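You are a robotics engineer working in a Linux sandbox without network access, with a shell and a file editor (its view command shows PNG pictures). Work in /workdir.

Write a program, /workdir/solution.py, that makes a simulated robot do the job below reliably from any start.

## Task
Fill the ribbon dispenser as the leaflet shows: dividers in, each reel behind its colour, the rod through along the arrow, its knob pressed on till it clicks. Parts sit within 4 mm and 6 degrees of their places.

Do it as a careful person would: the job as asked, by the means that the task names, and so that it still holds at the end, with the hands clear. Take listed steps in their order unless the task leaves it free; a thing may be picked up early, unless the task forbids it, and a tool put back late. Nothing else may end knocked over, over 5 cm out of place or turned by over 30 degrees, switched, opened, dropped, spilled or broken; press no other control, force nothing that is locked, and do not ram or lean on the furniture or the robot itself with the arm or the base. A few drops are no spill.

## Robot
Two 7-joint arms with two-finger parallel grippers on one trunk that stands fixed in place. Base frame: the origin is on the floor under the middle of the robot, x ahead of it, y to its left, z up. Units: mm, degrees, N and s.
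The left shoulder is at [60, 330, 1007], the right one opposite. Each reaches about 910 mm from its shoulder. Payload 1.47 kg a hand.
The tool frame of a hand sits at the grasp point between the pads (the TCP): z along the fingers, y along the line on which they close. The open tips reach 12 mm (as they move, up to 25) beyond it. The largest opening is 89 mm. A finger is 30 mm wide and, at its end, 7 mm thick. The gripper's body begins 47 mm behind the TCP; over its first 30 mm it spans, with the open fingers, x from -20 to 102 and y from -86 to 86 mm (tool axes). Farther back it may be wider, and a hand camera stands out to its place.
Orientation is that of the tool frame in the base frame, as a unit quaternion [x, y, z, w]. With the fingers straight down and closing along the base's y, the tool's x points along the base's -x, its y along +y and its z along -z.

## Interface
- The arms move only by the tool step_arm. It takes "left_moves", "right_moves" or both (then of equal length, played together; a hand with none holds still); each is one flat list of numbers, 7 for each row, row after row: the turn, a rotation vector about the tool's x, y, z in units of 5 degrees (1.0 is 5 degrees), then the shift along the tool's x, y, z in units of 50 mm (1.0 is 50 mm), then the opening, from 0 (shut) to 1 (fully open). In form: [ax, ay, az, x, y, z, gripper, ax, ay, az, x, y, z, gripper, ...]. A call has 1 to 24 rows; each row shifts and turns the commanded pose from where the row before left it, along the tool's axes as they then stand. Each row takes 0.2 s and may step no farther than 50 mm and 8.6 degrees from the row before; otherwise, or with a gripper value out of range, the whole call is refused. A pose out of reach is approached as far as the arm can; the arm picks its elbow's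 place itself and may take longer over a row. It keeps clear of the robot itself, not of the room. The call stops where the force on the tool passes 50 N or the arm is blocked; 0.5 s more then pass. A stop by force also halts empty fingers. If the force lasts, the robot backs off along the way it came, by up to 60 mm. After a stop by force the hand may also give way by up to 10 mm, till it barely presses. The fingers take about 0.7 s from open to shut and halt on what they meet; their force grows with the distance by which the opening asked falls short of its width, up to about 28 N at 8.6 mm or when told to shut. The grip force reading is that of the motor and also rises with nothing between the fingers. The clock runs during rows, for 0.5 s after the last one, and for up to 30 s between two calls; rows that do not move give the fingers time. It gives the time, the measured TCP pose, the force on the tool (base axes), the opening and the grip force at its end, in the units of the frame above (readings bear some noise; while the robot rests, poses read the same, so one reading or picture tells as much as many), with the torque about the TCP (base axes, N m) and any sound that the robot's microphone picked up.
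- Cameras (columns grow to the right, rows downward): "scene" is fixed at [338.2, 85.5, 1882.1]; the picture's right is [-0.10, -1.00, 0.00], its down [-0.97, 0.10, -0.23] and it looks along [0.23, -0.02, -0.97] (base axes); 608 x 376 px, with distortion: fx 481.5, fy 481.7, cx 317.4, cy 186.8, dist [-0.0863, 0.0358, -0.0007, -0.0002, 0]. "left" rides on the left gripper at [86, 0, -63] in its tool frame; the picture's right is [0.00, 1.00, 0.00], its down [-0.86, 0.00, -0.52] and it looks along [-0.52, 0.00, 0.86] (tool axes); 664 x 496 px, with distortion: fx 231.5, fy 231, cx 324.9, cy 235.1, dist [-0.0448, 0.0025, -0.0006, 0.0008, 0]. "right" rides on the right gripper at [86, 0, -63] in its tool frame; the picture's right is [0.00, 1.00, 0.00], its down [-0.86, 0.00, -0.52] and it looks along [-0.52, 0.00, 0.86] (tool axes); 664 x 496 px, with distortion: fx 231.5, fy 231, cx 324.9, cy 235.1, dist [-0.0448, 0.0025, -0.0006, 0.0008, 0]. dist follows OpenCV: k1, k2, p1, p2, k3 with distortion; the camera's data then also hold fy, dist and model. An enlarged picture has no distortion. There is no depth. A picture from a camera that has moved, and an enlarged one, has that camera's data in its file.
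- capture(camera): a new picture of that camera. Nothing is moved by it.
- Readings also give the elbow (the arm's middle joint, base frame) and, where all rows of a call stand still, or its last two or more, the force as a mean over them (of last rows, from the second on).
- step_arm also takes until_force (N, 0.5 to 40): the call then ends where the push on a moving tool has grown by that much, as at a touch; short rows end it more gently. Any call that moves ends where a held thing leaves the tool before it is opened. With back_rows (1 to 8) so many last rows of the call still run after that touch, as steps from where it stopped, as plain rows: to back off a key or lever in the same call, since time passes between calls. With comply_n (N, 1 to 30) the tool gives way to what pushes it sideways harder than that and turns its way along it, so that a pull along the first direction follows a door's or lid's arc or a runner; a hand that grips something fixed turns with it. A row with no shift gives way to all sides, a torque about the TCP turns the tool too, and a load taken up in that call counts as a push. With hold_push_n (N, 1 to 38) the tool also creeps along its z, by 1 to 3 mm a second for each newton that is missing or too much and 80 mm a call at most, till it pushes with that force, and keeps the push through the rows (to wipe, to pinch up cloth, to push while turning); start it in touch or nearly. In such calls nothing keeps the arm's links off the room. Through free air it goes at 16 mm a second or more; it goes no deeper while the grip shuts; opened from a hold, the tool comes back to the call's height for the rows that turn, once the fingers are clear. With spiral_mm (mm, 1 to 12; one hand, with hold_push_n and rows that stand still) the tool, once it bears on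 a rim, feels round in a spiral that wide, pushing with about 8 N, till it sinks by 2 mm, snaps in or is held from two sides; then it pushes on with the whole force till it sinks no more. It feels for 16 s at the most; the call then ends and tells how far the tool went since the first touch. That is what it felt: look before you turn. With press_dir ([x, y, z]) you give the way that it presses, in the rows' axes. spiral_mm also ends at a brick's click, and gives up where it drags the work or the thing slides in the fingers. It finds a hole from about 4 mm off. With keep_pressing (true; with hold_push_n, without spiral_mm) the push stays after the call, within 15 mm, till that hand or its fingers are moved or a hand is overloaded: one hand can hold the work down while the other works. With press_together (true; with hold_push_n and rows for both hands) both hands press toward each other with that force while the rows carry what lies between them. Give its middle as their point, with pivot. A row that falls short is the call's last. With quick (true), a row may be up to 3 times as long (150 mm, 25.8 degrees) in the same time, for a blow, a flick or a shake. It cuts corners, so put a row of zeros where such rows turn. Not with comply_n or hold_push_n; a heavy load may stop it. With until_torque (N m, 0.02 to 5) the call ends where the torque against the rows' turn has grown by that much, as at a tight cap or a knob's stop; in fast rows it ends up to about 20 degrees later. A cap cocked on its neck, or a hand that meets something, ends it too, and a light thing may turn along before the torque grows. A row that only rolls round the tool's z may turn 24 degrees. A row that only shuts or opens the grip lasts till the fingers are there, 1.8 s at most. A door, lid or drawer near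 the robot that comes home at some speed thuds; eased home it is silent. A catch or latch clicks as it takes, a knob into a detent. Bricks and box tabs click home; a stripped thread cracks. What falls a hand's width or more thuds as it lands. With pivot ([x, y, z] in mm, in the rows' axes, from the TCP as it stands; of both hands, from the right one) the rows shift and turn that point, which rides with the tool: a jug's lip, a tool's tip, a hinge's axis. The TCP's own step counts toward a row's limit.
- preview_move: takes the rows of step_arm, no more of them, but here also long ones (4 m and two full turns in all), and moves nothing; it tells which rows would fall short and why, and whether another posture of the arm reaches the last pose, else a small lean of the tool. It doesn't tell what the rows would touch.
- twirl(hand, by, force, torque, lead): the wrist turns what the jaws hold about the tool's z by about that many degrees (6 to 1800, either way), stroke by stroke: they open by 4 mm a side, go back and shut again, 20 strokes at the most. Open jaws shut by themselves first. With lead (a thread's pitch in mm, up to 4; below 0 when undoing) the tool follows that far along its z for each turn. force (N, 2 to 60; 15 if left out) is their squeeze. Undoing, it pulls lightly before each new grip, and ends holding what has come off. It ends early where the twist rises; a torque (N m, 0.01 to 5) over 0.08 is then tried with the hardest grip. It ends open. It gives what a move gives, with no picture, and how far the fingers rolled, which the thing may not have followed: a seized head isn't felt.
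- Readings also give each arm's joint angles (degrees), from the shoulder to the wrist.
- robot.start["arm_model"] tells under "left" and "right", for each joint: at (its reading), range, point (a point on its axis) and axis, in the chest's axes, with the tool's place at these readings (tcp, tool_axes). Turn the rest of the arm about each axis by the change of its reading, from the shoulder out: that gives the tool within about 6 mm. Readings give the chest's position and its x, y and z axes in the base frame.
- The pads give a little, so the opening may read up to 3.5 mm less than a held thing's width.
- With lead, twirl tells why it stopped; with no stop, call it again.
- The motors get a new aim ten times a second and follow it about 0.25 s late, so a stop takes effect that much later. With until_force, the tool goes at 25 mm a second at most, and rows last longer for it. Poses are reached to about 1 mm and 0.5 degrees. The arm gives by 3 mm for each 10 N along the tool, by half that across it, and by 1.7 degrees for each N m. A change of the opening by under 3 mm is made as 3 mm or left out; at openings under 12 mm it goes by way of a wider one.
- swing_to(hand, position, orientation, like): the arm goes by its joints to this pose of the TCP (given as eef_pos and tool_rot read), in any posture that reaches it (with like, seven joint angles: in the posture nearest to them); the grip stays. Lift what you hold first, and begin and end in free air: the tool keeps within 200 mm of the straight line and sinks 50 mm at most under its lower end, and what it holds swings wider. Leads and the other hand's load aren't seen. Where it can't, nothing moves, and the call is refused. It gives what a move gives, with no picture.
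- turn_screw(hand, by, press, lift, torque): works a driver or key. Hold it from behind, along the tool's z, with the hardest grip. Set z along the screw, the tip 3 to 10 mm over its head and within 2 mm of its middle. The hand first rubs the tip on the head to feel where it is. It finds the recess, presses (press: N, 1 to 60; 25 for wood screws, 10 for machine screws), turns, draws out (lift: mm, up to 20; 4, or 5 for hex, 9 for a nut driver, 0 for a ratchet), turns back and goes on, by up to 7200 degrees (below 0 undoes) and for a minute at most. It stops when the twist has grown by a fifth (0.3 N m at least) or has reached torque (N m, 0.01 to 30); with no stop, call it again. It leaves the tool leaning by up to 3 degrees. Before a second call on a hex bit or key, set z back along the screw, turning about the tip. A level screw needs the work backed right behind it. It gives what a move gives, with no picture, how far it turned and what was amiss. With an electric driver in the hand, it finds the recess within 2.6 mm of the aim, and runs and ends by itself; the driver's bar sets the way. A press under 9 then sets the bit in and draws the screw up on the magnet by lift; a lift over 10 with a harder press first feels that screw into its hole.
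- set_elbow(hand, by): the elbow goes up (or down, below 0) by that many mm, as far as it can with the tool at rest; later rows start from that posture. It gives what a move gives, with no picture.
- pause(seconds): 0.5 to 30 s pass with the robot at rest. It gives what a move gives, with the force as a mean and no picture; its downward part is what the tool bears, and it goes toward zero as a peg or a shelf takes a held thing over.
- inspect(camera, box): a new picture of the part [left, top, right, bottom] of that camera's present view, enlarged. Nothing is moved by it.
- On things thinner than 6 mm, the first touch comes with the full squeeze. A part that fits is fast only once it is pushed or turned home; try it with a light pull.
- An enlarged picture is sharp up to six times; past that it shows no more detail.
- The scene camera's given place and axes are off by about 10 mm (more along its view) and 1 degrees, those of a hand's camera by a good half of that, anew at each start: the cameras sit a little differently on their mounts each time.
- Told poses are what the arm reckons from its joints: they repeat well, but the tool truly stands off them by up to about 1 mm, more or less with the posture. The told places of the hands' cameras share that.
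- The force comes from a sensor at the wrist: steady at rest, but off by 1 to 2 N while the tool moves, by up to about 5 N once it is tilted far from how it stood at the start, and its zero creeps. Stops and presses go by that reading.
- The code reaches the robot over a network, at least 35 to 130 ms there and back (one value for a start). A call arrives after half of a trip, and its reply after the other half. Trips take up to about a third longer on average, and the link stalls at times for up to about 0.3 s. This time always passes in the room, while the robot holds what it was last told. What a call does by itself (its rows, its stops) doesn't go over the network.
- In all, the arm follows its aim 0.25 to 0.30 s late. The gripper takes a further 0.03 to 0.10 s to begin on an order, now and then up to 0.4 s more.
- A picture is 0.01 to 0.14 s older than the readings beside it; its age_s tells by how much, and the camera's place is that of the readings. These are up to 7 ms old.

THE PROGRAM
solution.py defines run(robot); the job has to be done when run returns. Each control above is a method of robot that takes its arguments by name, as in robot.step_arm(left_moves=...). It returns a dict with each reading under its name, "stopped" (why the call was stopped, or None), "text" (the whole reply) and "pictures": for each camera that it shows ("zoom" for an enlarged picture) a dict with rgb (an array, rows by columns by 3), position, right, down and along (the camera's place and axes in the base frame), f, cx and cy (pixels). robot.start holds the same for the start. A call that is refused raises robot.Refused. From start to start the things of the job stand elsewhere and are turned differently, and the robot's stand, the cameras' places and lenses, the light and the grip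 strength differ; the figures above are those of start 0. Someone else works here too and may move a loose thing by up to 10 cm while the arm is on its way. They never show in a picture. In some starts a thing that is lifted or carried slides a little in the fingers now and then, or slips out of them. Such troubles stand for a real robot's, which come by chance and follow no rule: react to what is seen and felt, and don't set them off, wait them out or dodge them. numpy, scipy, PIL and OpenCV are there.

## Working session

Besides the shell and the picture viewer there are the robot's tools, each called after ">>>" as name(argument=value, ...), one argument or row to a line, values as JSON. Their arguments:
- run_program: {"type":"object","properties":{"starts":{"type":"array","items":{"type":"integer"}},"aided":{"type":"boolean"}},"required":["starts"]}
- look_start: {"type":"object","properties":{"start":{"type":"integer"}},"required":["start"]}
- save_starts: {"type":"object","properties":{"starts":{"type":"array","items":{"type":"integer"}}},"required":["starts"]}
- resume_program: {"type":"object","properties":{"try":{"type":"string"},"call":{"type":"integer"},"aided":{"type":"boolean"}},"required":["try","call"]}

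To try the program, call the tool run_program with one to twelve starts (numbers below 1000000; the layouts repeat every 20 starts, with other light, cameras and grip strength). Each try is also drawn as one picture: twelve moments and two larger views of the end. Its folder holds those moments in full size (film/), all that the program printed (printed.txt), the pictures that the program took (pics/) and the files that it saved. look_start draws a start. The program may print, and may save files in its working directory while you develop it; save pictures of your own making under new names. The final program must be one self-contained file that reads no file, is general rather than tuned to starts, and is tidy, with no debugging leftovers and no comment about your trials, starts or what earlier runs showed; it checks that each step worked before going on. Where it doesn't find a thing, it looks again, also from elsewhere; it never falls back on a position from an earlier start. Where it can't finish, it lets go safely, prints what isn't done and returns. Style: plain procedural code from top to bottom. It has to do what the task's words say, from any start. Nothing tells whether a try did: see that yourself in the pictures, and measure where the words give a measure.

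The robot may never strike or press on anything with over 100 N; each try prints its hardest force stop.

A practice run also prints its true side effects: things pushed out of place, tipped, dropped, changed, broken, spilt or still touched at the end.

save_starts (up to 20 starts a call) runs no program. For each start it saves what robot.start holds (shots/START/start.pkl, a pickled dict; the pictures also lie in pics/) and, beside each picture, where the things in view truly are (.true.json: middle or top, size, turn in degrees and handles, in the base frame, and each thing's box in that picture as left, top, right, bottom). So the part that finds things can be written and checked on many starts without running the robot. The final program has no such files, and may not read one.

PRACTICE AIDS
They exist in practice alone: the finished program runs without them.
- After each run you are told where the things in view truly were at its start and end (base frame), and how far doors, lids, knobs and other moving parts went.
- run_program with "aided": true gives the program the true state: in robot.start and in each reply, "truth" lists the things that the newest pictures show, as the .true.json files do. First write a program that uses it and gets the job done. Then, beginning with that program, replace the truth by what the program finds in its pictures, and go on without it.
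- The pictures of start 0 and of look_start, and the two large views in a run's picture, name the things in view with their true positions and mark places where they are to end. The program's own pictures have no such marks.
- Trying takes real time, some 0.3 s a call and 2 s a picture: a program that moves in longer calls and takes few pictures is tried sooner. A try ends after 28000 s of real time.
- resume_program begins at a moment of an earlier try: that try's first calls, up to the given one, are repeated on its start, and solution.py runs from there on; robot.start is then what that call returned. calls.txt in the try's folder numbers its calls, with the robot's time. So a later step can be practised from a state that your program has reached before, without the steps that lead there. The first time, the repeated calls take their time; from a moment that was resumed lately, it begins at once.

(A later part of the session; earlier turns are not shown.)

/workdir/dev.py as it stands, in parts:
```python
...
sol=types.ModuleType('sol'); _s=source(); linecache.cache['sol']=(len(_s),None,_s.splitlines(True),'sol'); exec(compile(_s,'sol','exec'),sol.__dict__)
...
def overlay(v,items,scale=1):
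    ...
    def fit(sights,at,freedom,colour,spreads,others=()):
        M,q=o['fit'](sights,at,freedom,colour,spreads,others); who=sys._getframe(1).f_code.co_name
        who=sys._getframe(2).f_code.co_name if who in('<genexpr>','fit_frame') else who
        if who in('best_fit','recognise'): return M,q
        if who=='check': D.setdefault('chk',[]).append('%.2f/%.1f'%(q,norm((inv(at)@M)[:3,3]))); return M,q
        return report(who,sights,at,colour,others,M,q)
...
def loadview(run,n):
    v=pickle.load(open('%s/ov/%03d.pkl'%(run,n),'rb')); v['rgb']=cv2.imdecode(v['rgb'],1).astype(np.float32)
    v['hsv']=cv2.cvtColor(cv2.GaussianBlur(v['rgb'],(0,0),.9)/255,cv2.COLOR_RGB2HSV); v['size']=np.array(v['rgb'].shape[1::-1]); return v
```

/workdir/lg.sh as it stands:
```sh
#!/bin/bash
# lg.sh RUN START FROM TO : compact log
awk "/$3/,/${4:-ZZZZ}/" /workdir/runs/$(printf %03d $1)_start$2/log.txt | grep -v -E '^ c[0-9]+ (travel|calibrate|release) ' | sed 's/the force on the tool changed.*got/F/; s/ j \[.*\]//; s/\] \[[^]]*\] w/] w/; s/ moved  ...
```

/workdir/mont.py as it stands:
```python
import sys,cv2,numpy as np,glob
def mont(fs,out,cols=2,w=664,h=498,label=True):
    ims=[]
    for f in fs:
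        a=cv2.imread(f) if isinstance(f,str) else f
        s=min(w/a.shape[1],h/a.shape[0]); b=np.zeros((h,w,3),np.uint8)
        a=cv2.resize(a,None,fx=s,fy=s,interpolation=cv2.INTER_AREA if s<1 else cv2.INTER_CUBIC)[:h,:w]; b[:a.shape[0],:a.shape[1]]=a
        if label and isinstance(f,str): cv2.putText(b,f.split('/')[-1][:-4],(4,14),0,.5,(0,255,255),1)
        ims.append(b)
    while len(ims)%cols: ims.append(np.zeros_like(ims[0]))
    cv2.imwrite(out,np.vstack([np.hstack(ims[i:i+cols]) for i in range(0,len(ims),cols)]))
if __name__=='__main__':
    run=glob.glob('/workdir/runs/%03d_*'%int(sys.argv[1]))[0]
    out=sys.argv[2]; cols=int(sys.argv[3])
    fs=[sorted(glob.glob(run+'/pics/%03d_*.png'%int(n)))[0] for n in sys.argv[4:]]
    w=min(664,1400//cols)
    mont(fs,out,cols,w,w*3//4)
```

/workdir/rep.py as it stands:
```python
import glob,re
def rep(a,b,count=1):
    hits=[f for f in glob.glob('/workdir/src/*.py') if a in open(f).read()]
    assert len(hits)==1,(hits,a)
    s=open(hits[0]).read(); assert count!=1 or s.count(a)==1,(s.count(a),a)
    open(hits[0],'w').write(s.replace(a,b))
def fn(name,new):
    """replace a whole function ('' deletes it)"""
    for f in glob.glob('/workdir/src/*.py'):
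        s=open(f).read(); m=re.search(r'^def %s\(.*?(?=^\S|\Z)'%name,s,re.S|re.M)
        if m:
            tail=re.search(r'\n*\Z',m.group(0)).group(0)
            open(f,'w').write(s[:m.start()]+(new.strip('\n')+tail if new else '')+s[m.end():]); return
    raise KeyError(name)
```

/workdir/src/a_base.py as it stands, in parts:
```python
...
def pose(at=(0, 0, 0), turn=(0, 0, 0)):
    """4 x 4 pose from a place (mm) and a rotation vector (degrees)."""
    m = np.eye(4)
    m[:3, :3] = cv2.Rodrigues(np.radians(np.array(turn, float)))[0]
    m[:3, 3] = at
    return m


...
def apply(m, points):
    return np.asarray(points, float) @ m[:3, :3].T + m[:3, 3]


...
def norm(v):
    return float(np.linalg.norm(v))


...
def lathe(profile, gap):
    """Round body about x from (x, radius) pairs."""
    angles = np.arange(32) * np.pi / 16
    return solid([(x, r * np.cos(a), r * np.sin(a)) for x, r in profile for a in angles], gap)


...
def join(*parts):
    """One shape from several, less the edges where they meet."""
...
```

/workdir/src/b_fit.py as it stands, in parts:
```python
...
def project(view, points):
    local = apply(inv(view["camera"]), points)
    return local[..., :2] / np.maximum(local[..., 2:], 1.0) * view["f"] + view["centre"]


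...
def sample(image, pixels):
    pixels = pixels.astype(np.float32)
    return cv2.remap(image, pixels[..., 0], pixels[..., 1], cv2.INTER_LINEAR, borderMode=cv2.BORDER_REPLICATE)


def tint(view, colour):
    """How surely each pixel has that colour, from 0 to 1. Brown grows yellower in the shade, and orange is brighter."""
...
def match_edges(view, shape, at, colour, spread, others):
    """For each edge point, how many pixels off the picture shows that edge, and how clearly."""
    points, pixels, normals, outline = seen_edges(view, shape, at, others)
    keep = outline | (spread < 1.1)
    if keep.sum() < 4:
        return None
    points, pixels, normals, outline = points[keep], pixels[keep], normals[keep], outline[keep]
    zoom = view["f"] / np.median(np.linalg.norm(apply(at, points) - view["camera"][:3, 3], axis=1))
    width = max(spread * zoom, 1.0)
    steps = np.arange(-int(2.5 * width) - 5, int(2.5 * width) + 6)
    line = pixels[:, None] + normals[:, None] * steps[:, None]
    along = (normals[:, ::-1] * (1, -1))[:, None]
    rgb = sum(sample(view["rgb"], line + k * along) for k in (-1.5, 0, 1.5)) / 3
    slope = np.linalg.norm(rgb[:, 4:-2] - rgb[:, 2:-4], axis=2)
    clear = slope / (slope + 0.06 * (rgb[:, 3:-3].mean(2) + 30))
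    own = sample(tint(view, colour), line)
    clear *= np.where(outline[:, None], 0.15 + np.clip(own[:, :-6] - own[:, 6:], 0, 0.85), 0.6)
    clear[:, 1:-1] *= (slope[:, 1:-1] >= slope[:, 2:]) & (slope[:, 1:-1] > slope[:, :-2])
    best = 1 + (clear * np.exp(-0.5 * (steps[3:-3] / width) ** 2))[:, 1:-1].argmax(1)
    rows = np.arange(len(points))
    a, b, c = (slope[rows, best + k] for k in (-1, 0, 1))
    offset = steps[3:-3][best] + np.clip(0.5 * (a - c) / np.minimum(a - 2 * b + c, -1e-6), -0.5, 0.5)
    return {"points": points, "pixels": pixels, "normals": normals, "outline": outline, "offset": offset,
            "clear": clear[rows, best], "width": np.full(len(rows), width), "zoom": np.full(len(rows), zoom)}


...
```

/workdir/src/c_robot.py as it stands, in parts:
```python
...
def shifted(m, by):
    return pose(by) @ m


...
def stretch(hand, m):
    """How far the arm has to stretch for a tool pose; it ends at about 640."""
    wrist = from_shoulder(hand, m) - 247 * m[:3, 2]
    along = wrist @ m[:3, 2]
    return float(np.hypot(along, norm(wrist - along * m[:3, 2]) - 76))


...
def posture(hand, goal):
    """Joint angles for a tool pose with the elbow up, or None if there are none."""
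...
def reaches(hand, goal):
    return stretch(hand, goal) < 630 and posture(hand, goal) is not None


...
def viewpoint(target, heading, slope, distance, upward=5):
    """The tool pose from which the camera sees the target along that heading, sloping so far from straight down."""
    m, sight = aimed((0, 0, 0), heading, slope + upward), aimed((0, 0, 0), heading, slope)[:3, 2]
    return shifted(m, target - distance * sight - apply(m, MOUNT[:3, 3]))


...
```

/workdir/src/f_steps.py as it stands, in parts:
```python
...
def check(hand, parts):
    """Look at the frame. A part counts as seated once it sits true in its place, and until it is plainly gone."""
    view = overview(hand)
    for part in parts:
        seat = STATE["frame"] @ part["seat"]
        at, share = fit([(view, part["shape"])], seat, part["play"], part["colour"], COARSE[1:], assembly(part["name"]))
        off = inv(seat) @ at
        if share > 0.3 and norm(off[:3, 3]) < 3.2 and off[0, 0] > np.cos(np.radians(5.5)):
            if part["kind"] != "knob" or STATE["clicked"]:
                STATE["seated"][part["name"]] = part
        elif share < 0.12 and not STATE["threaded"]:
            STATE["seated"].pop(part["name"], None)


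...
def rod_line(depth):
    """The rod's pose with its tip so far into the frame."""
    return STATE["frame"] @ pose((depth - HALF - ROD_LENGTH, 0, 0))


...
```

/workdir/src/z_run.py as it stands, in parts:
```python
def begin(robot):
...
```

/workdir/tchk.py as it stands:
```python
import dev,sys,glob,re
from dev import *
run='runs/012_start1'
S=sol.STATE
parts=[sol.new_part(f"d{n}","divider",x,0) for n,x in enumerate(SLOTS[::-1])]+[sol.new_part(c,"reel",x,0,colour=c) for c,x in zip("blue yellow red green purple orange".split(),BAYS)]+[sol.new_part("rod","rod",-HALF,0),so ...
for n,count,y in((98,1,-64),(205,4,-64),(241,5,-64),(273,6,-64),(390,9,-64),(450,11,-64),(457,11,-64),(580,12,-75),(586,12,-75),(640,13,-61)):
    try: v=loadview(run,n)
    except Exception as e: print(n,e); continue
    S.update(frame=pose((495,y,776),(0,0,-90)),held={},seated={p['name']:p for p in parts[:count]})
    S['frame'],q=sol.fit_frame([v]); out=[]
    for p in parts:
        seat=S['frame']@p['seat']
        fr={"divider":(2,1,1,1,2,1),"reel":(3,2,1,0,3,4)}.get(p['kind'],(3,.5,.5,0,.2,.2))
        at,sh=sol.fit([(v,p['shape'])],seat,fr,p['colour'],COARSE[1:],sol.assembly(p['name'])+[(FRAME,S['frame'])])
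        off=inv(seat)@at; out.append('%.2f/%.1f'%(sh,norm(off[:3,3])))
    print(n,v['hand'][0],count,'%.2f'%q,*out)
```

View /workdir/my/a.png

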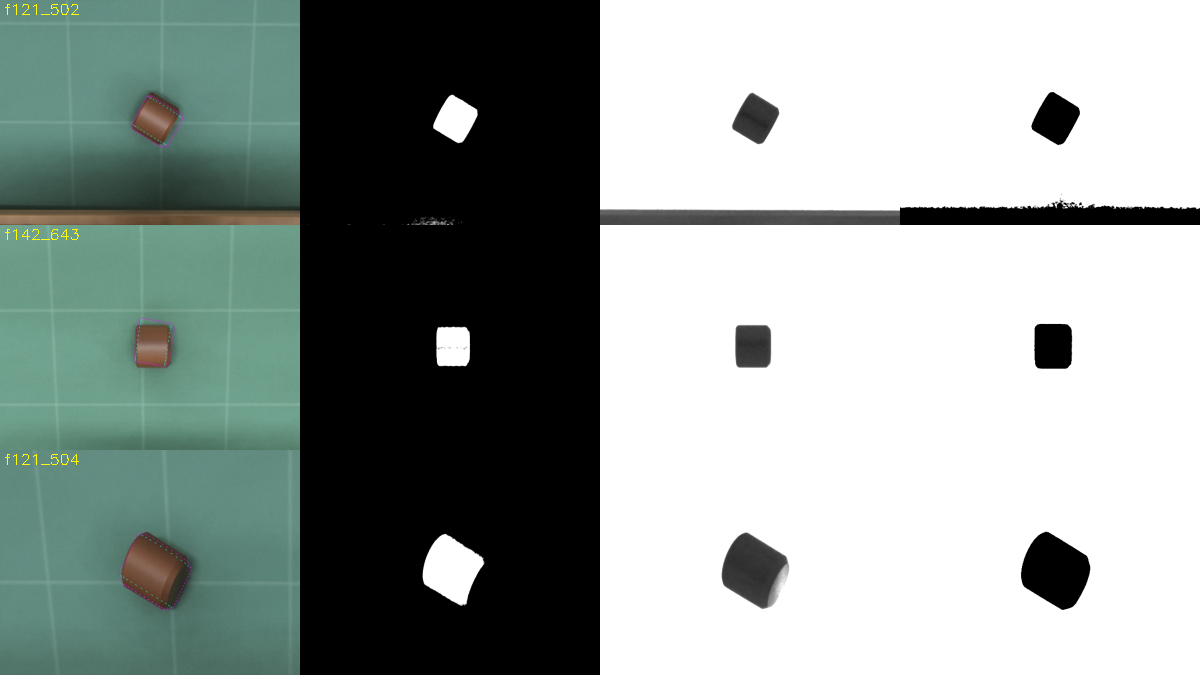

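```bash
cd /workdir; python - <<'E'
import json,glob
for t in (lambda d: d if isinstance(d,list) else d.get('things',d))(json.load(open(sorted(glob.glob('shots/0/**/*scene*.true.json',recursive=True))[0]))):
    if 'knob' in t['name'] or 'rod' in t['name']: print(t)
import dev
from dev import *
from mont import mont
def knob(a,b,c0,c1): return join(lathe([(a,11-c0),(a+c0,11),(b-c1,11),(b,11-c1)],1.0),rim(a,4.9,-1))
cases=[('runs/013_start3',[504],pose((581,-118,751),(0,0,240))),('runs/013_start3',[504],pose((581,-118,751),(0,0,60))),('runs/013_start0',[643],pose((660,23,751),(0,0,90))),('runs/013_start0',[643],pose((660,23,751),(0,0,-90))),('runs/013_start10',[481],pose((430,296,762),(0,0,-91))),('runs/013_start10',[487],pose((430,296,762),(0,0,-91))),('runs/013_start10',[493],pose((430,296,762),(0,0,-91))),('runs/012_start1',[641],pose((494,-190,775),(0,0,-91)))]
for L,c0,c1 in((19,1,2),(18,1,2),(17,1,2),(16,1,2),(18,.3,2),(17,.3,2),(17,.3,1.5),(16,.3,1.5)):
    K=knob(-L/2,L/2,c0,c1); o=[]
    for r,ns,M in cases:
        at,q=fit([(loadview(r,n),K) for n in ns],M,(4,4,1,0,.5,4),'brown',COARSE); o.append(q)
    print(L,c0,c1,np.round(o,2))
ims=[]
for r,ns,M in [cases[i] for i in(0,2,4,5,6,7)]:
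    v=loadview(r,ns[0]); at,q=fit([(v,KNOB)],M,(4,4,1,0,.5,4),'brown',COARSE); u=project(v,at[:3,3]).astype(int)*2; w=int(34*v['f']/norm(at[:3,3]-v['camera'][:3,3]))
    ims.append(overlay(v,[(KNOB,at)],2)[max(u[1]-w,0):u[1]+w,max(u[0]-w,0):u[0]+w])
mont(ims,'my/a.png',3,380,380)
E
```

```text
{'name': 'ribbon rod', 'centre': [594.0, 330.0, 763.0], 'size': [22.0, 22.0, 273.0], 'yaw': 0.0, 'tilt': 90, 'foot_top_z': [749.0, 776.0], 'box': [147, 208, 262, 226]}
{'name': 'rod end knob', 'centre': [535.0, 290.0, 762.0], 'size': [22.0, 22.0, 19.0], 'yaw': -82.0, 'tilt': 90, 'foot_top_z': [751.0, 773.0], 'box': [218, 234, 228, 244]}
19 1 2 [0.24 0.15 0.44 0.41 0.94 0.98 1.   0.66]
18 1 2 [0.26 0.18 0.45 0.45 0.82 0.83 0.86 0.55]
17 1 2 [0.32 0.26 0.29 0.32 0.73 0.76 0.8  0.52]
16 1 2 [0.33 0.28 0.37 0.32 0.73 0.74 0.79 0.53]
18 0.3 2 [0.35 0.16 0.5  0.5  0.95 0.98 0.99 0.67]
17 0.3 2 [0.43 0.21 0.37 0.41 0.78 0.72 0.79 0.66]
17 0.3 1.5 [0.44 0.2  0.36 0.43 0.87 0.86 0.91 0.65]
16 0.3 1.5 [0.45 0.31 0.37 0.47 0.75 0.68 0.76 0.68]
```

View /workdir/my/a.png

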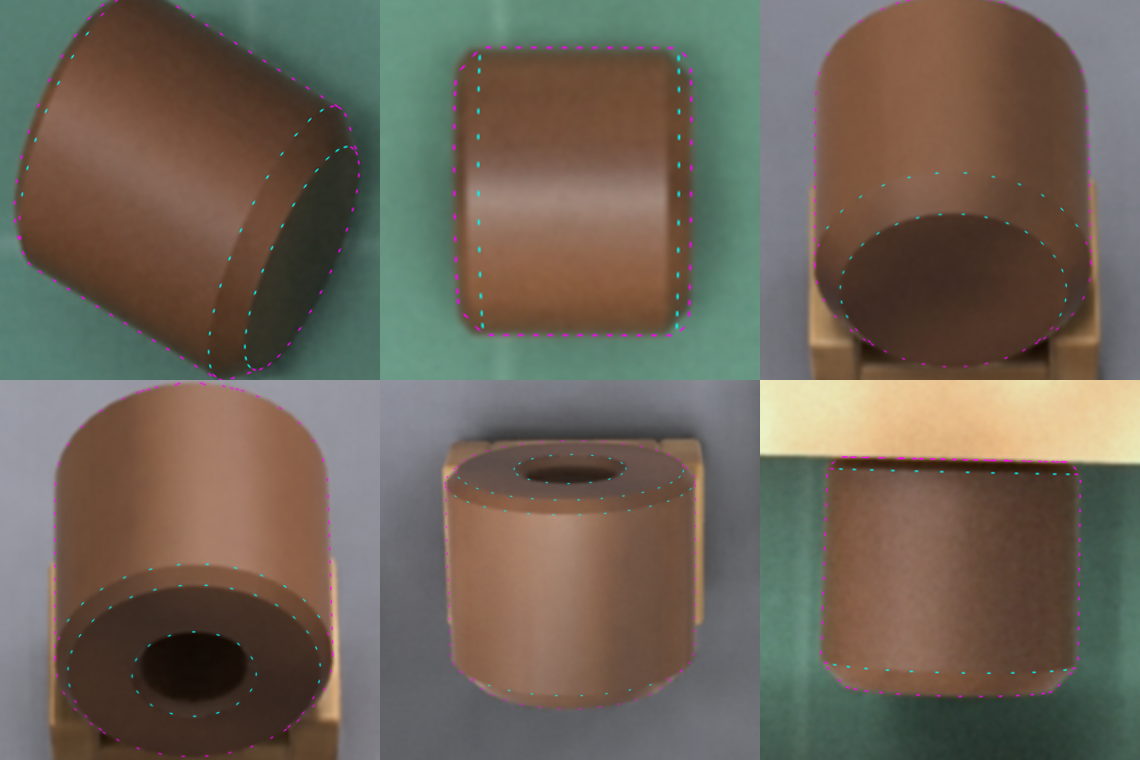

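```bash
cd /workdir; python - <<'E'
from rep import *
rep('''    own = sample(tint(view, colour), line)
    clear *= np.where(outline[:, None], 0.15 + np.clip(own[:, :-6] - own[:, 6:], 0, 0.85), 0.6)''','''    own, mat = sample(tint(view, colour), line), sample(tint(view, "mat"), line)
    contrast = np.maximum(own[:, :-6] - own[:, 6:], 0.6 * (mat[:, 6:] - mat[:, :-6]) * (colour != "frame"))
    clear *= np.where(outline[:, None], 0.15 + np.clip(contrast, 0, 0.85), 0.6)''')
rep('if share > 0.3 and norm(off','if share > 0.38 and norm(off')
rep('elif share < 0.12 and','elif share < 0.25 and')
E
python tchk.py | cut -c1-60 | head -3; ./lg.sh 13 0 "insert_reel blue" "insert_reel yellow" | grep -v -E "TRUE.*(tray|leaflet|divider)|^>> (take|find|let_go|put|free|check)|^<< find|fit.*(recognise|locate_frame)| take r.*w 68" | cut -c1-140 | head -75
```

```text
98 l 1 0.71 0.70/0.3 0.09/1.2 0.11/0.3 0.11/0.7 0.13/2.4 0.0
205 l 4 0.82 0.54/0.3 0.91/0.5 0.95/0.2 0.93/0.3 0.20/2.6 0.
241 l 5 0.87 0.77/0.4 0.80/0.5 0.96/0.2 0.95/0.2 0.89/0.3 0.
>> insert_reel blue reel
 TRUE 239 yellow t-shirt [800.0, -529.0, 780.0] None None new
 fit56 take REEL pics [239] q1.00 [670.6 -258.6 771.3|-0.0 -0.0 -90.0] vs [0.6 1.4 0.3] yaw -180.0 tilt 90
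 c240 take r: [ 670.6 -258.5 824.5] h90 err [0.01 0.07 0.34] w 67.5 F [-0.1, 0.1, 0.5] 
 c241 take r: [ 670.7 -258.9 784.2] h90 err [ 0.11 -0.33 0.04] w 67.5 F [-0.2, 0.1, 0.8] 
 c242 take r: [ 670.7 -258.9 784.2] h90 w 51.5 F [-0.1, 0.1, 0.4] 
 c244 carry r: [546.7 119.7 847.3] h90 err [ 1.68 -0.82 -0.97] w 51.5 F [-0.2, 0.5, 0.2] 
 TRUE 245 blue satin reel [547.0, 119.0, 834.0] 34.0 90 was [ 670. -260. 771.]
 fit57 insert_reel FRAME pics [245] q0.88 [544.4 26.5 776.4|-0.3 0.0 -90.2] vs [0.4 0.5 0.4] yaw -90.0 tilt 0
 c246 insert_reel r: [545.4 120.8 837.8] h90 err [ 0.1 -0.06 -0.64] w 51.5 F [-0.5, 0.0, 0.7] 
 c247 insert_reel r: [545.4 121.1 820.4] h90 err [ 0.2 0.22 -0.04] w 51.5 F [-0.3, 0.0, 0.3] 
 TRUE 248 blue satin reel [546.0, 121.0, 807.0] 33.0 90 was [547. 119. 834.]
 fit58 regard REEL pics [248] q0.78 [545.3 121.9 808.0|-0.2 5.7 -90.4] vs [-0.7 0.9 1. ] yaw 33.0 tilt 90
PRINT Trouble: the blue reel has slid in the fingers.
<< free_spot [660.0 0.0 765.4|0.0 0.0 -90.0]
 c249 carry r: [618.6 120.3 848.6] h90 err [-41.41 119.92 0.8 ] w 51.5 F [-0.1, 0.1, -0.1] STOP
PRINT the blue reel did not get to its place
 ! call 250 stopped in row 16 (right hand): F []
 c250 let_go r: [617.9 120.5 781.1] h90 err [-0.7 0.2 41.74] w 51.5 F [0.0, -0.1, 1.1] STOP
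 TRUE 258 blue satin reel [618.0, 120.0, 766.0] 180.0 90 was [546. 121. 807.]
<< check 5 0.30/0.4 0.54/0.7 0.71/0.2 0.69/0.4 0.85/0.4 0.00/0.7
>> insert_reel blue reel
 fit61 take REEL pics [269] q0.99 [617.8 121.7 766.2|20.0 -0.0 -90.1] vs [-0.2 1.7 0.2] yaw 180.0 tilt 90
 c270 take r: [613.2 122.4 817.6] h90 err [-0.26 0.66 -0.66] w 67.8 F [-0.2, -0.2, 0.4] 
 ! call 271 stopped in row 4 (right hand): F []
 c271 take r: [613.5 122.1 793.2] h90 err [ 0.04 0.36 14.94] w 67.8 F [-0.3, 0.5, 1.1] STOP
PRINT Trouble: the fingers met something beside the blue reel.
 TRUE 279 dispenser frame [539.0, 25.0, 768.0] -88.0 0 was [544. 25. 768.]
<< check 5 0.39/0.5 0.60/0.7 0.75/0.2 0.74/0.5 0.86/0.5 0.00/0.7
>> insert_reel blue reel
 fit64 take REEL pics [290] q0.99 [617.9 121.6 766.3|20.3 -0.0 -90.2] vs [-0.1 1.6 0.3] yaw 180.0 tilt 90
 c291 take r: [612.9 121.5 817.9] h90 err [-0.53 -0.12 -0.51] w 67.8 F [-0.1, 0.1, 0.6] 
 ! call 292 stopped in row 5 (right hand): F []
 c292 take r: [612.8 121.9 793.2] h90 err [-0.63 0.28 14.79] w 67.8 F [-0.7, 0.1, 1.3] STOP
PRINT Trouble: the fingers met something beside the blue reel.
<< check 5 0.55/0.5 0.73/0.7 0.84/0.3 0.86/0.4 0.84/0.5 0.00/0.6
>> insert_reel blue reel
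 fit67 take REEL pics [311] q0.97 [617.7 122.0 766.2|-20.0 -0.2 89.8] vs [-0.3 2. 0.2] yaw 180.0 tilt 90
 c312 take r: [613.4 122.3 818.5] h-90 err [0.14 0.37 0.21] w 67.8 F [0.0, 0.1, 0.8] 
 ! call 313 stopped in row 5 (right hand): F []
 c313 take r: [612.7 122.1 793.2] h-90 err [-0.56 0.17 14.91] w 67.8 F [-0.3, 0.7, 1.3] STOP
PRINT Trouble: the fingers met something beside the blue reel.
<< check 5 0.56/0.4 0.83/0.7 0.80/0.2 0.83/0.5 0.70/0.5 0.00/0.7
>> insert_reel blue reel
 fit70 take REEL pics [332] q0.99 [618.2 121.6 766.3|20.4 -0.0 -90.1] vs [0.2 1.6 0.3] yaw 180.0 tilt 90
 c333 take r: [612.4 121.5 817.1] h90 err [-1.34 -0.13 -1.21] w 67.8 F [-0.2, -0.1, 0.6] 
 c334 take r: [613. 122.4 778.5] h90 err [-0.74 0.77 0.19] w 67.8 F [0.1, -0.3, 0.8] 
 c335 take r: [613.9 122.4 778.5] h90 w 51.5 F [-0.1, -0.5, 0.5] 
 c336 carry r: [533.8 121.3 848.8] h92 err [-0.64 -0.14 0.43] w 51.5 F [0.1, -0.1, -0.1] 
 TRUE 337 blue satin reel [534.0, 119.0, 835.0] -177.0 90 was [618. 120. 766.]
 fit71 insert_reel FRAME pics [337] q0.94 [535.1 26.1 776.6|-0.3 -0.1 -86.5] vs [-1. 1. 0.6] yaw -86.0 tilt 0
PRINT Trouble: the frame is not where it was.
<< free_spot [660.0 0.0 765.4|0.0 0.0 -150.0]
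 c338 carry r: [619.4 119.8 849. ] h92 err [-41.25 119.42 0.66] w 51.5 F [-0.2, -0.2, 0.0] STOP
PRINT the blue reel did not get to its place
 ! call 339 stopped in row 16 (right hand): F []
 c339 let_go r: [619.5 119.3 779.6] h93 err [ 0.1 -0.5 40.24] w 51.5 F [-0.2, 0.0, 1.1] STOP
 TRUE 347 blue satin reel [618.0, 118.0, 766.0] -178.0 90 was [534. 119. 835.]
<< check 5 0.52/0.4 0.85/0.6 0.89/0.4 0.75/0.6 0.80/0.6 0.00/1.7
>> insert_reel blue reel
 fit74 take REEL pics [358] q0.99 [617.4 118.8 766.4|20.4 0.1 -87.6] vs [-0.6 0.8 0.4] yaw -178.0 tilt 90
 c359 take r: [612.7 118.8 818.4] h92 err [-0.25 0.22 -0.05] w 67.8 F [-0.1, -0.3, 0.4] 
 c360 take r: [613.5 118.9 779.9] h92 err [0.55 0.32 1.45] w 67.8 F [1.0, 0.1, 3.2] 
 c361 take r: [612.4 118.7 778.8] h92 w 51.5 F [0.3, 0.1, 0.5] 
 c362 carry r: [529.1 120.6 848.5] h93 err [-0.31 -0.12 -0.27] w 51.5 F [0.0, -0.5, 0.2] 
 TRUE 363 blue satin reel [529.0, 119.0, 835.0] -176.0 90 was [618. 118. 766.]
 fit75 insert_reel FRAME pics [363] q0.91 [535.6 26.1 776.6|-0.3 -0.0 -86.4] vs [-0.5 1.1 0.6] yaw -86.0 tilt 0
 c364 insert_reel r: [529.1 120.4 838.2] h94 err [-0.59 -0.36 -0.14] w 51.5 F [0.2, -0.3, 0.1] 
 c365 insert_reel r: [529.6 120.9 819.9] h93 err [ 0.01 0.2 -0.44] w 51.5 F [-0.2, -0.4, -0.1] 
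 TRUE 366 blue satin reel [530.0, 120.0, 807.0] -177.0 90 was [529. 119. 835.]
 fit76 regard REEL pics [366] q0.77 [529.6 120.8 807.0|-0.4 0.1 -86.5] vs [-0.4 0.8 0. ] yaw -177.0 tilt 90
 ! call 367 stopped in row 11 (right hand): F []
 c367 insert_reel r: [529.7 120.4 789.3] h93 err [ 0.29 -0.18 1.93] w 51.5 F [-0.1, -0.3, 0.5] STOP
 TRUE 373 blue satin reel [529.0, 119.0, 776.0] -177.0 90 was [530. 120. 807.]
<< check 6 0.55/0.4 0.82/0.6 0.89/0.4 0.78/0.6 0.83/0.5 0.69/1.4
```

```bash
cd /workdir; f=runs/013_start10/log.txt; ./lg.sh 13 10 "insert_divider divider 1" "insert_reel blue" | grep -E -A1 -B1 "left the tool" | cut -c1-150; ./lg.sh 13 10 "left the tool" "<< check 1" | grep -v -E "TRUE.*(tray|leaflet|reel|rod|knob|shirt)|FRAME" | cut -c1-140 | head -34;  ./lg.sh 13 10 "divider 5 slipped" "<< check 5" | grep -v -E "TRUE.*(tray|leaflet|reel|rod|knob|shirt)|FRAME" | cut -c1-140 | head -24; grep -h "regard REEL\|fit.* REEL.*regard" runs/01[13]*/log.txt | sed 's/.*tilt//' | sort | uniq -c
```

```text
 c85 take l: [577.6 285.7 789.1] h-1 w 4.1 F [-0.6, 0.1, -0.2] 
 ! call 86 stopped in row 6 (left hand): the held thing left the tool; the commanded pose is now the measured one []
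 c86 carry l: [567.1 285.6 854.1] h-1 err [ 29.55 330.67 -0.22] w 0.0 F [-1.0, 0.3, 0.2] STOP
--
 c228 take l: [579.9 429.5 788.8] h-0 w 4.1 F [-0.6, 0.9, -0.3] 
 ! call 229 stopped in row 6 (left hand): the held thing left the tool; the commanded pose is now the measured one []
 c229 carry l: [571.7 429. 854.2] h-0 err [ 34.44 322.34 0.14] w 0.0 F [-0.7, 0.8, -0.7] STOP
 ! call 86 stopped in row 6 (left hand): the held thing left the tool; the commanded pose is now the measured one []
 c86 carry l: [567.1 285.6 854.1] h-1 err [ 29.55 330.67 -0.22] w 0.0 F [-1.0, 0.3, 0.2] STOP
PRINT Trouble: the divider 1 slipped out.
>> let_go
>> check left
<< check 0 0.00/0.2
>> insert_divider divider 1
>> find divider 1
 fit15 recognise DIVIDER pics [97] q1.08 [581.8 285.8 772.7|-0.1 -0.0 88.6] vs [ 0.8 -0.2 1.7] yaw -92.0 tilt 0
<< find [581.8 285.8 772.7|-0.1 -0.0 88.6]
>> take left divider 1
 fit16 take DIVIDER pics [100] q0.98 [581.8 285.8 772.0|0.1 -0.1 -91.5] vs [ 0.8 -0.2 1. ] yaw -92.0 tilt 0
 c101 take l: [575.4 285.9 829. ] h-2 err [-0.26 -0.06 0.22] w 27.5 F [-0.5, 0.1, -0.1] 
 c102 take l: [575.5 285.9 788.5] h-1 err [-0.16 -0.06 -0.28] w 27.5 F [-0.5, 0.2, -0.1] 
 c103 take l: [575.5 285.9 788.5] h-1 w 4.1 F [-0.6, 0.0, 0.0] 
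 c105 carry l: [536.4 -45.9 853.2] h-0 err [-0.43 -0.98 -0.6 ] w 4.1 F [-0.5, -0.1, -0.4] 
 c108 insert_divider l: [536.3 -45.4 820.2] h-0 err [-0.48 -0.45 -0.39] w 4.1 F [-0.5, 0.0, -0.2] 
 TRUE 109 ribbon divider [542.0, -45.0, 800.0] -90.0 0 was [582. 238. 768.]
 fit21 regard DIVIDER pics [112] q0.69 [542.3 -45.4 802.9|0.1 0.3 -90.3] vs [ 0.3 -0.4 -0.1] yaw -90.0 tilt 0
 c113 insert_divider l: [537.4 -45.4 813.5] h-0 err [ 0.21 -0.53 -0.16] w 4.1 F [-0.6, 0.3, -0.3] 
 ! call 114 stopped in row 8 (left hand): F []
 c114 insert_divider l: [537.3 -45.5 793.6] h-0 err [ 0.08 -0.57 0.94] w 4.1 F [-0.4, -0.1, 0.2] STOP
>> check left
 TRUE 123 ribbon divider [542.0, -46.0, 773.0] -90.0 0 was [542. -45. 800.]
<< check 1 0.47/0.3
 ! call 229 stopped in row 6 (left hand): the held thing left the tool; the commanded pose is now the measured one []
 c229 carry l: [571.7 429. 854.2] h-0 err [ 34.44 322.34 0.14] w 0.0 F [-0.7, 0.8, -0.7] STOP
PRINT Trouble: the divider 5 slipped out.
>> let_go
>> check left
<< check 4 0.44/0.3 0.38/0.6 0.42/0.3 0.45/0.4 0.00/0.9
>> insert_divider divider 5
>> find divider 5
 fit53 recognise DIVIDER pics [240] q1.07 [585.6 429.4 772.6|-0.1 0.1 89.1] vs [0.6 0.4 1.6] yaw -91.0 tilt 0
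PRINT Trouble: the divider 5 slipped out.
>> let_go
>> check left
<< check 4 0.44/0.3 0.38/0.6 0.42/0.3 0.45/0.4 0.00/0.9
>> insert_divider divider 5
>> find divider 5
 fit53 recognise DIVIDER pics [240] q1.07 [585.6 429.4 772.6|-0.1 0.1 89.1] vs [0.6 0.4 1.6] yaw -91.0 tilt 0
<< find [585.6 429.4 772.6|-0.1 0.1 89.1]
>> take left divider 5
 fit54 take DIVIDER pics [243] q0.95 [585.7 429.5 772.1|0.1 -0.1 -90.9] vs [0.7 0.5 1.1] yaw -91.0 tilt 0
 c244 take l: [580.2 429.3 828.9] h-1 err [ 0.68 -0.38 -0.03] w 28.4 F [-0.7, 0.7, -0.7] 
 c245 take l: [579.4 430.3 788.6] h-1 err [-0.12 0.62 -0.33] w 28.4 F [-0.6, 0.5, -0.5] 
 c246 take l: [580.3 429.9 788.8] h-1 w 4.1 F [-0.3, 0.7, 0.0] 
 c248 carry l: [537.8 106.2 852.8] h-0 err [-0.57 -0.52 -1.15] w 4.1 F [-0.5, 0.6, -0.7] 
 c251 insert_divider l: [538. 106.8 820.5] h-0 err [-0.36 0.09 -0.61] w 4.1 F [-0.4, 0.6, -0.5] 
 TRUE 252 ribbon divider [542.0, 107.0, 800.0] -91.0 1 was [544. 69. 803.]
 fit59 regard DIVIDER pics [255] q0.41 [543.1 106.7 803.0|-0.5 -0.0 -90.5] vs [ 1. -0.3 -0. ] yaw -91.0 tilt 1
 c256 insert_divider l: [538. 106.2 813.9] h-0 err [-0.47 -0.41 0.13] w 4.1 F [-0.3, 0.6, -0.6] 
 ! call 257 stopped in row 10 (left hand): F []
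 c257 insert_divider l: [537.9 106.5 793.5] h-0 err [-0.58 -0.13 0.73] w 4.1 F [-0.2, 0.8, 0.4] STOP
>> check left
 TRUE 266 ribbon divider [542.0, 107.0, 773.0] -91.0 0 was [542. 107. 800.]
<< check 5 0.45/0.4 0.42/0.5 0.42/0.3 0.45/0.4 0.56/0.4
      2  84
     21  90
```

```bash
cd /workdir; grep -H "regard REEL" runs/013*/log.txt | sed 's/runs.013_//; s/.log.txt: fit[0-9]* regard REEL pics//; s/moved.*vs truth/vs/' | cut -c1-130; ./lg.sh 13 0 "insert_reel orange" "insert_rod" | grep -E "check [0-9]|TRUE.*orange|PRINT"; for s in 0 3; do grep "TRUE.*knob" runs/013_start$s/log.txt | head -3; done
```

```text
start0 [248] q0.78 [545.3 121.9 808.0|-0.2 5.7 -90.4] vs [-0.7  0.9  1. ] yaw 33.0 tilt 90
start0 [366] q0.77 [529.6 120.8 807.0|-0.4 0.1 -86.5] vs [-0.4  0.8  0. ] yaw -177.0 tilt 90
start0 [389] q0.75 [531.8 82.4 807.5|-0.2 0.1 -86.2] vs [-0.2  1.4  0.5] yaw 16.0 tilt 90
start0 [411] q0.74 [535.1 45.2 807.3|-0.3 -0.2 -86.5] vs [0.1 1.2 0.3] yaw -32.0 tilt 90
start0 [434] q0.82 [537.0 7.8 806.8|-0.4 -0.4 -86.2] vs [-0.   1.8 -0.2] yaw -42.0 tilt 90
start0 [457] q0.77 [539.2 -31.3 808.0|-0.2 -0.1 -86.4] vs [0.2 1.7 0. ] yaw -10.0 tilt 90
start0 [481] q0.85 [542.3 -68.2 808.4|-0.3 5.7 -86.2] vs [0.3 1.8 1.4] yaw -58.0 tilt 90
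start0 [483] q0.79 [659.8 -40.5 834.8|0.1 -6.0 -150.5] vs [-0.2  0.5 -0.2] yaw -144.0 tilt 84
start0 [511] q0.85 [542.1 -68.3 808.4|-0.2 5.9 -86.2] vs [0.1 1.7 1.4] yaw -8.0 tilt 90
start0 [514] q0.78 [639.4 40.6 835.3|-0.0 -6.3 120.2] vs [-0.6  0.6  0.3] yaw 134.0 tilt 84
start0 [544] q0.78 [542.2 -69.0 807.6|-0.1 -0.3 -86.6] vs [0.2 1.  0.6] yaw -168.0 tilt 90
start10 [284] q0.74 [543.3 124.9 808.4|-0.1 0.1 -90.1] vs [ 0.3 -0.1  0.4] yaw -162.0 tilt 90
start10 [307] q0.72 [541.4 88.4 807.7|0.0 0.1 -90.0] vs [-0.6  0.4 -0.3] yaw -1.0 tilt 90
start10 [330] q0.79 [541.7 49.7 808.8|-0.0 3.3 -90.2] vs [-0.3 -0.3 -0.2] yaw 0.0 tilt 90
start10 [352] q0.77 [542.0 12.1 807.4|-0.2 -0.0 -90.5] vs [-0.   0.1 -0.6] yaw 3.0 tilt 90
start10 [375] q0.73 [541.2 -25.3 806.0|-0.2 0.4 -90.1] vs [-0.8 -0.3  0. ] yaw 9.0 tilt 90
start10 [397] q0.78 [541.2 -63.6 808.1|0.0 0.3 -90.1] vs [-0.8  0.4  0.1] yaw 144.0 tilt 90
start3 [260] q0.77 [495.6 -27.1 807.2|-0.3 0.1 -89.7] vs [-0.4  1.9  0.2] yaw 30.0 tilt 90
start3 [283] q0.76 [494.1 -65.0 808.1|-0.2 3.9 -89.4] vs [0.1 1.  1.1] yaw 25.0 tilt 90
start3 [305] q0.76 [494.0 -102.3 808.1|-0.4 3.9 -89.7] vs [-1.   1.7  1.1] yaw 159.0 tilt 90
start3 [328] q0.75 [494.3 -139.8 808.6|-0.3 -0.4 -89.8] vs [-0.7  1.2  0.6] yaw -34.0 tilt 90
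start3 [351] q0.77 [494.4 -179.2 807.7|-0.5 0.2 -89.7] vs [-0.6  1.8  0.7] yaw 15.0 tilt 90
start3 [373] q0.78 [495.2 -215.3 807.8|-0.2 0.2 -89.4] vs [ 0.2  1.7 -0.2] yaw 63.0 tilt 90
 TRUE 478 orange satin reel [542.0, -70.0, 835.0] -59.0 90 was [ 560. -260. 771.]
 TRUE 481 orange satin reel [542.0, -70.0, 807.0] -58.0 90 was [542. -70. 835.]
PRINT Trouble: the orange reel has slid in the fingers.
 TRUE 483 orange satin reel [660.0, -41.0, 835.0] -144.0 84 was [542. -70. 807.]
 TRUE 494 orange satin reel [661.0, -41.0, 766.0] 120.0 90 was [660. -41. 835.]
<< check 10 0.89/0.5 0.93/0.4 0.65/0.3 0.79/0.6 0.67/0.4 0.64/1.3 0.75/0.5 0.73/0.8 0.61/0.8 0.76/1.1 0.00/2.0
 TRUE 508 orange satin reel [542.0, -70.0, 835.0] -6.0 90 was [661. -41. 766.]
 TRUE 511 orange satin reel [542.0, -70.0, 807.0] -8.0 90 was [542. -70. 835.]
PRINT Trouble: the orange reel has slid in the fingers.
 TRUE 514 orange satin reel [640.0, 40.0, 835.0] 134.0 84 was [542. -70. 807.]
 TRUE 525 orange satin reel [641.0, 39.0, 766.0] -150.0 90 was [640. 40. 835.]
<< check 10 0.85/0.6 0.94/0.4 0.67/0.4 0.78/0.6 0.68/0.4 0.65/1.5 0.76/0.5 0.73/0.8 0.57/0.9 0.76/1.1 0.00/2.0
 TRUE 541 orange satin reel [542.0, -70.0, 834.0] -168.0 90 was [641. 39. 766.]
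 TRUE 544 orange satin reel [542.0, -70.0, 807.0] -168.0 90 was [542. -70. 834.]
 TRUE 551 orange satin reel [539.0, -71.0, 776.0] 3.0 90 was [542. -70. 807.]
<< check 11 0.83/1.3 0.96/0.4 0.70/0.4 0.72/0.6 0.69/0.4 0.68/1.3 0.78/0.6 0.73/0.8 0.61/0.9 0.73/1.2 0.56/2.6
   TRUE 6 rod end knob [535.0, 290.0, 762.0] -82.0 90 new
   TRUE 598 rod end knob [536.0, 266.0, 754.0] 87.0 180 was [535. 290. 762.]
   TRUE 634 rod end knob [660.0, 20.0, 819.0] 0.0 90 was [536. 266. 754.]
   TRUE 6 rod end knob [485.0, 140.0, 762.0] -82.0 90 new
   TRUE 454 rod end knob [487.0, 116.0, 754.0] 90.0 180 was [485. 140. 762.]
   TRUE 491 rod end knob [581.0, -120.0, 821.0] 148.0 90 was [487. 116. 754.]
```

```bash
cd /workdir; grep -H -E "regard (DIVIDER|ROD|KNOB)" runs/013*/log.txt | sed 's/runs.013_start//; s/.log.txt: fit[0-9]* regard//; s/pics .*\] q/q/; s/\[[^]]*\] moved//; s/vs truth/vs/;s/yaw.*tilt/t/' | cut -c1-130
```

```text
0 DIVIDER q0.82  [0.02 0.18 -0.27|0.04 -0.03 0.02] vs [-0.4 -0.3 -0.5] t 0
0 DIVIDER q0.72  [0.03 0.53 0.41|-0.04 -0.08 0.00] vs [-0.5 -0.  -0. ] t 0
0 DIVIDER q0.75  [0.00 0.59 0.68|0.20 0.03 0.00] vs [-0.8  0.2  0.2] t 0
0 DIVIDER q0.71  [0.03 0.37 -0.08|0.17 -0.03 0.02] vs [-0.5  0.1  0.2] t 0
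0 DIVIDER q0.58  [0.03 -0.17 -0.69|-0.53 -0.04 0.03] vs [-0.4 -0.  -0.3] t 1
0 ROD q0.75  [-2.01 0.14 1.62|0.00 0.65 0.09] vs [0.1 0.7 0.3] t 90
0 ROD q0.78  [-0.45 -0.00 0.23|0.01 0.33 -0.03] vs [-0.1  1.4 -0.3] t 89
0 KNOB q0.61  [1.47 0.00 -1.83|0.00 -6.19 -0.00] vs [-0.4 -1.3 -1.8] t 90
10 DIVIDER q0.69  [0.03 -0.30 -0.77|0.05 -0.02 0.01] vs [ 0.3 -0.4 -0.1] t 0
10 DIVIDER q0.52  [0.01 0.63 0.24|0.04 -0.02 -0.01] vs [ 0.8 -0.4  0.3] t 0
10 DIVIDER q0.41  [0.01 -0.07 -0.24|-0.02 -0.00 -0.00] vs [ 1.  -0.3 -0.1] t 0
10 DIVIDER q0.37  [0.01 1.18 1.44|0.11 -0.02 0.00] vs [ 0.8  0.  -0.3] t 0
10 DIVIDER q0.41  [0.01 -0.13 -0.80|-0.40 0.01 0.01] vs [ 1.  -0.3 -0. ] t 1
10 ROD q0.70  [-0.73 0.29 1.70|0.00 0.04 -0.15] vs [ 0.1  1.1 -0. ] t 90
10 ROD q0.65  [0.13 0.04 -0.20|0.00 -0.03 -0.26] vs [0.6 0.4 0.5] t 90
10 KNOB q0.55  [0.55 -0.04 -0.54|0.00 0.95 0.01] vs [-0.6  0.2 -1. ] t 90
2 DIVIDER q0.24  [0.02 -0.16 0.07|0.15 -0.04 -0.00] vs [-0.1 -0.3 -0.4] t 0
2 DIVIDER q0.20  [0.01 -0.24 0.10|-0.37 -0.03 -0.00] vs [0.4 0.3 0.5] t 0
2 DIVIDER q0.31  [0.02 -0.08 -1.99|-1.47 -0.06 0.01] vs [0.4 0.2 0.1] t 2
2 DIVIDER q0.23  [0.01 0.05 0.86|-0.35 -0.03 0.00] vs [-0.1 -0.2 -0.5] t 1
2 DIVIDER q0.25  [0.02 0.23 0.46|-0.13 -0.03 -0.00] vs [0.5 0.2 0. ] t 0
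3 DIVIDER q0.79  [0.11 -0.04 -0.60|0.03 -0.19 -0.01] vs [0.6 0.2 0.1] t 0
3 DIVIDER q0.85  [0.07 -0.25 -0.14|-0.27 -0.10 -0.00] vs [0.9 0.5 0.2] t 1
3 DIVIDER q0.82  [0.12 -0.21 -0.50|0.22 -0.09 0.05] vs [ 0.3 -0.1 -0.4] t 0
3 DIVIDER q0.84  [0.13 0.30 -0.57|0.15 -0.10 0.06] vs [ 0.5 -0.1  0.4] t 0
3 DIVIDER q0.84  [0.11 -0.28 -0.59|0.06 -0.08 0.04] vs [ 0.5  0.3 -0. ] t 0
3 ROD q0.78  [-1.50 0.04 1.96|0.00 -0.36 0.10] vs [ 0.7  0.  -0.4] t 89
3 ROD q0.87  [0.31 -0.02 -0.27|0.01 0.01 0.02] vs [ 0.4  0.8 -0.7] t 89
3 KNOB q0.81  [0.97 0.02 -1.93|-0.00 -5.22 0.01] vs [-0.7 -0.7 -2.2] t 90
```

```bash
cd /workdir; cat > treach.py <<'E'
import dev,json,glob,pickle,types
from dev import *
S=sol.STATE
def things(s):
    T={}
    for f in glob.glob('shots/%d/**/*.true.json'%s,recursive=True):
        d=json.load(open(f)); 
        for t in (d if isinstance(d,list) else d.get('things',d)): T[t['name']+('%d'%t['centre'][1] if 'divider' in t['name'] else '')]=t
    return T
def setup(s):
    st=pickle.load(open('shots/%d/start.pkl'%s,'rb')); sol.begin(types.SimpleNamespace(start=st,Refused=KeyError)); return things(s)
if __name__=='__main__':
  for s in range(20):
    T=setup(s)
    if 'ribbon rod' not in T: print(s,'no rod',list(T)); continue
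    rod=T['ribbon rod']['centre']; reels=[t['centre'] for n,t in T.items() if 'satin' in n]
    ry=max(r[1] for r in reels) if reels else rod[1]-520
    mid=((rod[1]-140)+(ry+50))/2
    F=S['frame']=pose((rod[0]+50,mid,776),(0,0,-90)); P={}
    for h in HANDS: P['ov'+h[0]]=(h,viewpoint(F[:3,3],-90*SIDE[h],25,270,18))
    for x in(-76,76):
        P['div%d'%x]=('left',F@pose((x,0,60))@KINDS['divider']['grip']); P['divlow%d'%x]=('left',F@pose((x,0,0))@KINDS['divider']['grip']); P['wit%d'%x]=('right',viewpoint(apply(F,(x,0,20)),90,50,230))
    for x in(-95,95):
        for z in(0,60): P['reel%d_%d'%(x,z)]=('right',F@pose((x,0,z))@KINDS['reel']['grip'])
    for d in(-25,205): P['rod%d'%d]=('left',rod_line(d)@KINDS['rod']['grip'])
    for z in(0,35):
        tip=apply(rod_line(-25),(ROD_LENGTH,0,z))
        for hd,sl in((65,15),(45,45),(55,45),(60,50)): P['tip%d_%d_%d'%(hd,sl,z)]=('right',viewpoint(tip,hd,sl,240))
    P['watch']=('right',viewpoint(F[:3,3],90,35,290,18)); P['knobin']=('right',F@pose((155,0,0))@KINDS['knob']['grip'])
    P['knobpick']=('right',pose((rod[0]-59,rod[1]-40,762),(0,0,-90))@KINDS['knob']['grip'])
    bad=[k+('(s%d)'%stretch(h,m)) for k,(h,m) in P.items() if not(reaches(h,m) and posture(h,shifted(m,(0,0,max(0,905-m[2,3])))) is not None)]
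    print(s,F[:2,3].round(),'maxs %d'%max(stretch(h,m) for k,(h,m) in P.items() if k!='knobpick'),*bad)
E
python treach.py
```

```text
0 [644.  28.] maxs 668 reel-95_0(s663) reel-95_60(s668) knobpick(s646)
1 [494. -62.] maxs 522
2 [544.  28.] maxs 593
3 [ 594. -122.] maxs 632 div76(s632)
4 [589.  84.] maxs 664 reel-95_0(s659) reel-95_60(s664) knobpick(s650)
5 [ 494. -114.] maxs 564
6 [594. -22.] maxs 599
7 [ 694. -116.] maxs 697 div76(s697) divlow76(s693) reel-95_0(s630) reel-95_60(s635)
8 [644. -62.] maxs 624
9 [ 494. -116.] maxs 566
10 [540.  33.] maxs 594
11 [594. -61.] maxs 587
12 [ 493. -122.] maxs 569 tip45_45_35(s150)
13 [594. -66.] maxs 591
14 [694.  36.] maxs 713 reel-95_0(s708) reel-95_60(s713) knobpick(s679)
15 [ 644. -112.] maxs 658 div76(s658) divlow76(s655)
16 [694. -69.] maxs 666 div76(s666) divlow76(s662) reel-95_0(s651) reel-95_60(s657)
17 [ 644. -113.] maxs 659 div76(s659) divlow76(s655)
18 [494.  84.] maxs 599
19 [544.  28.] maxs 593
```

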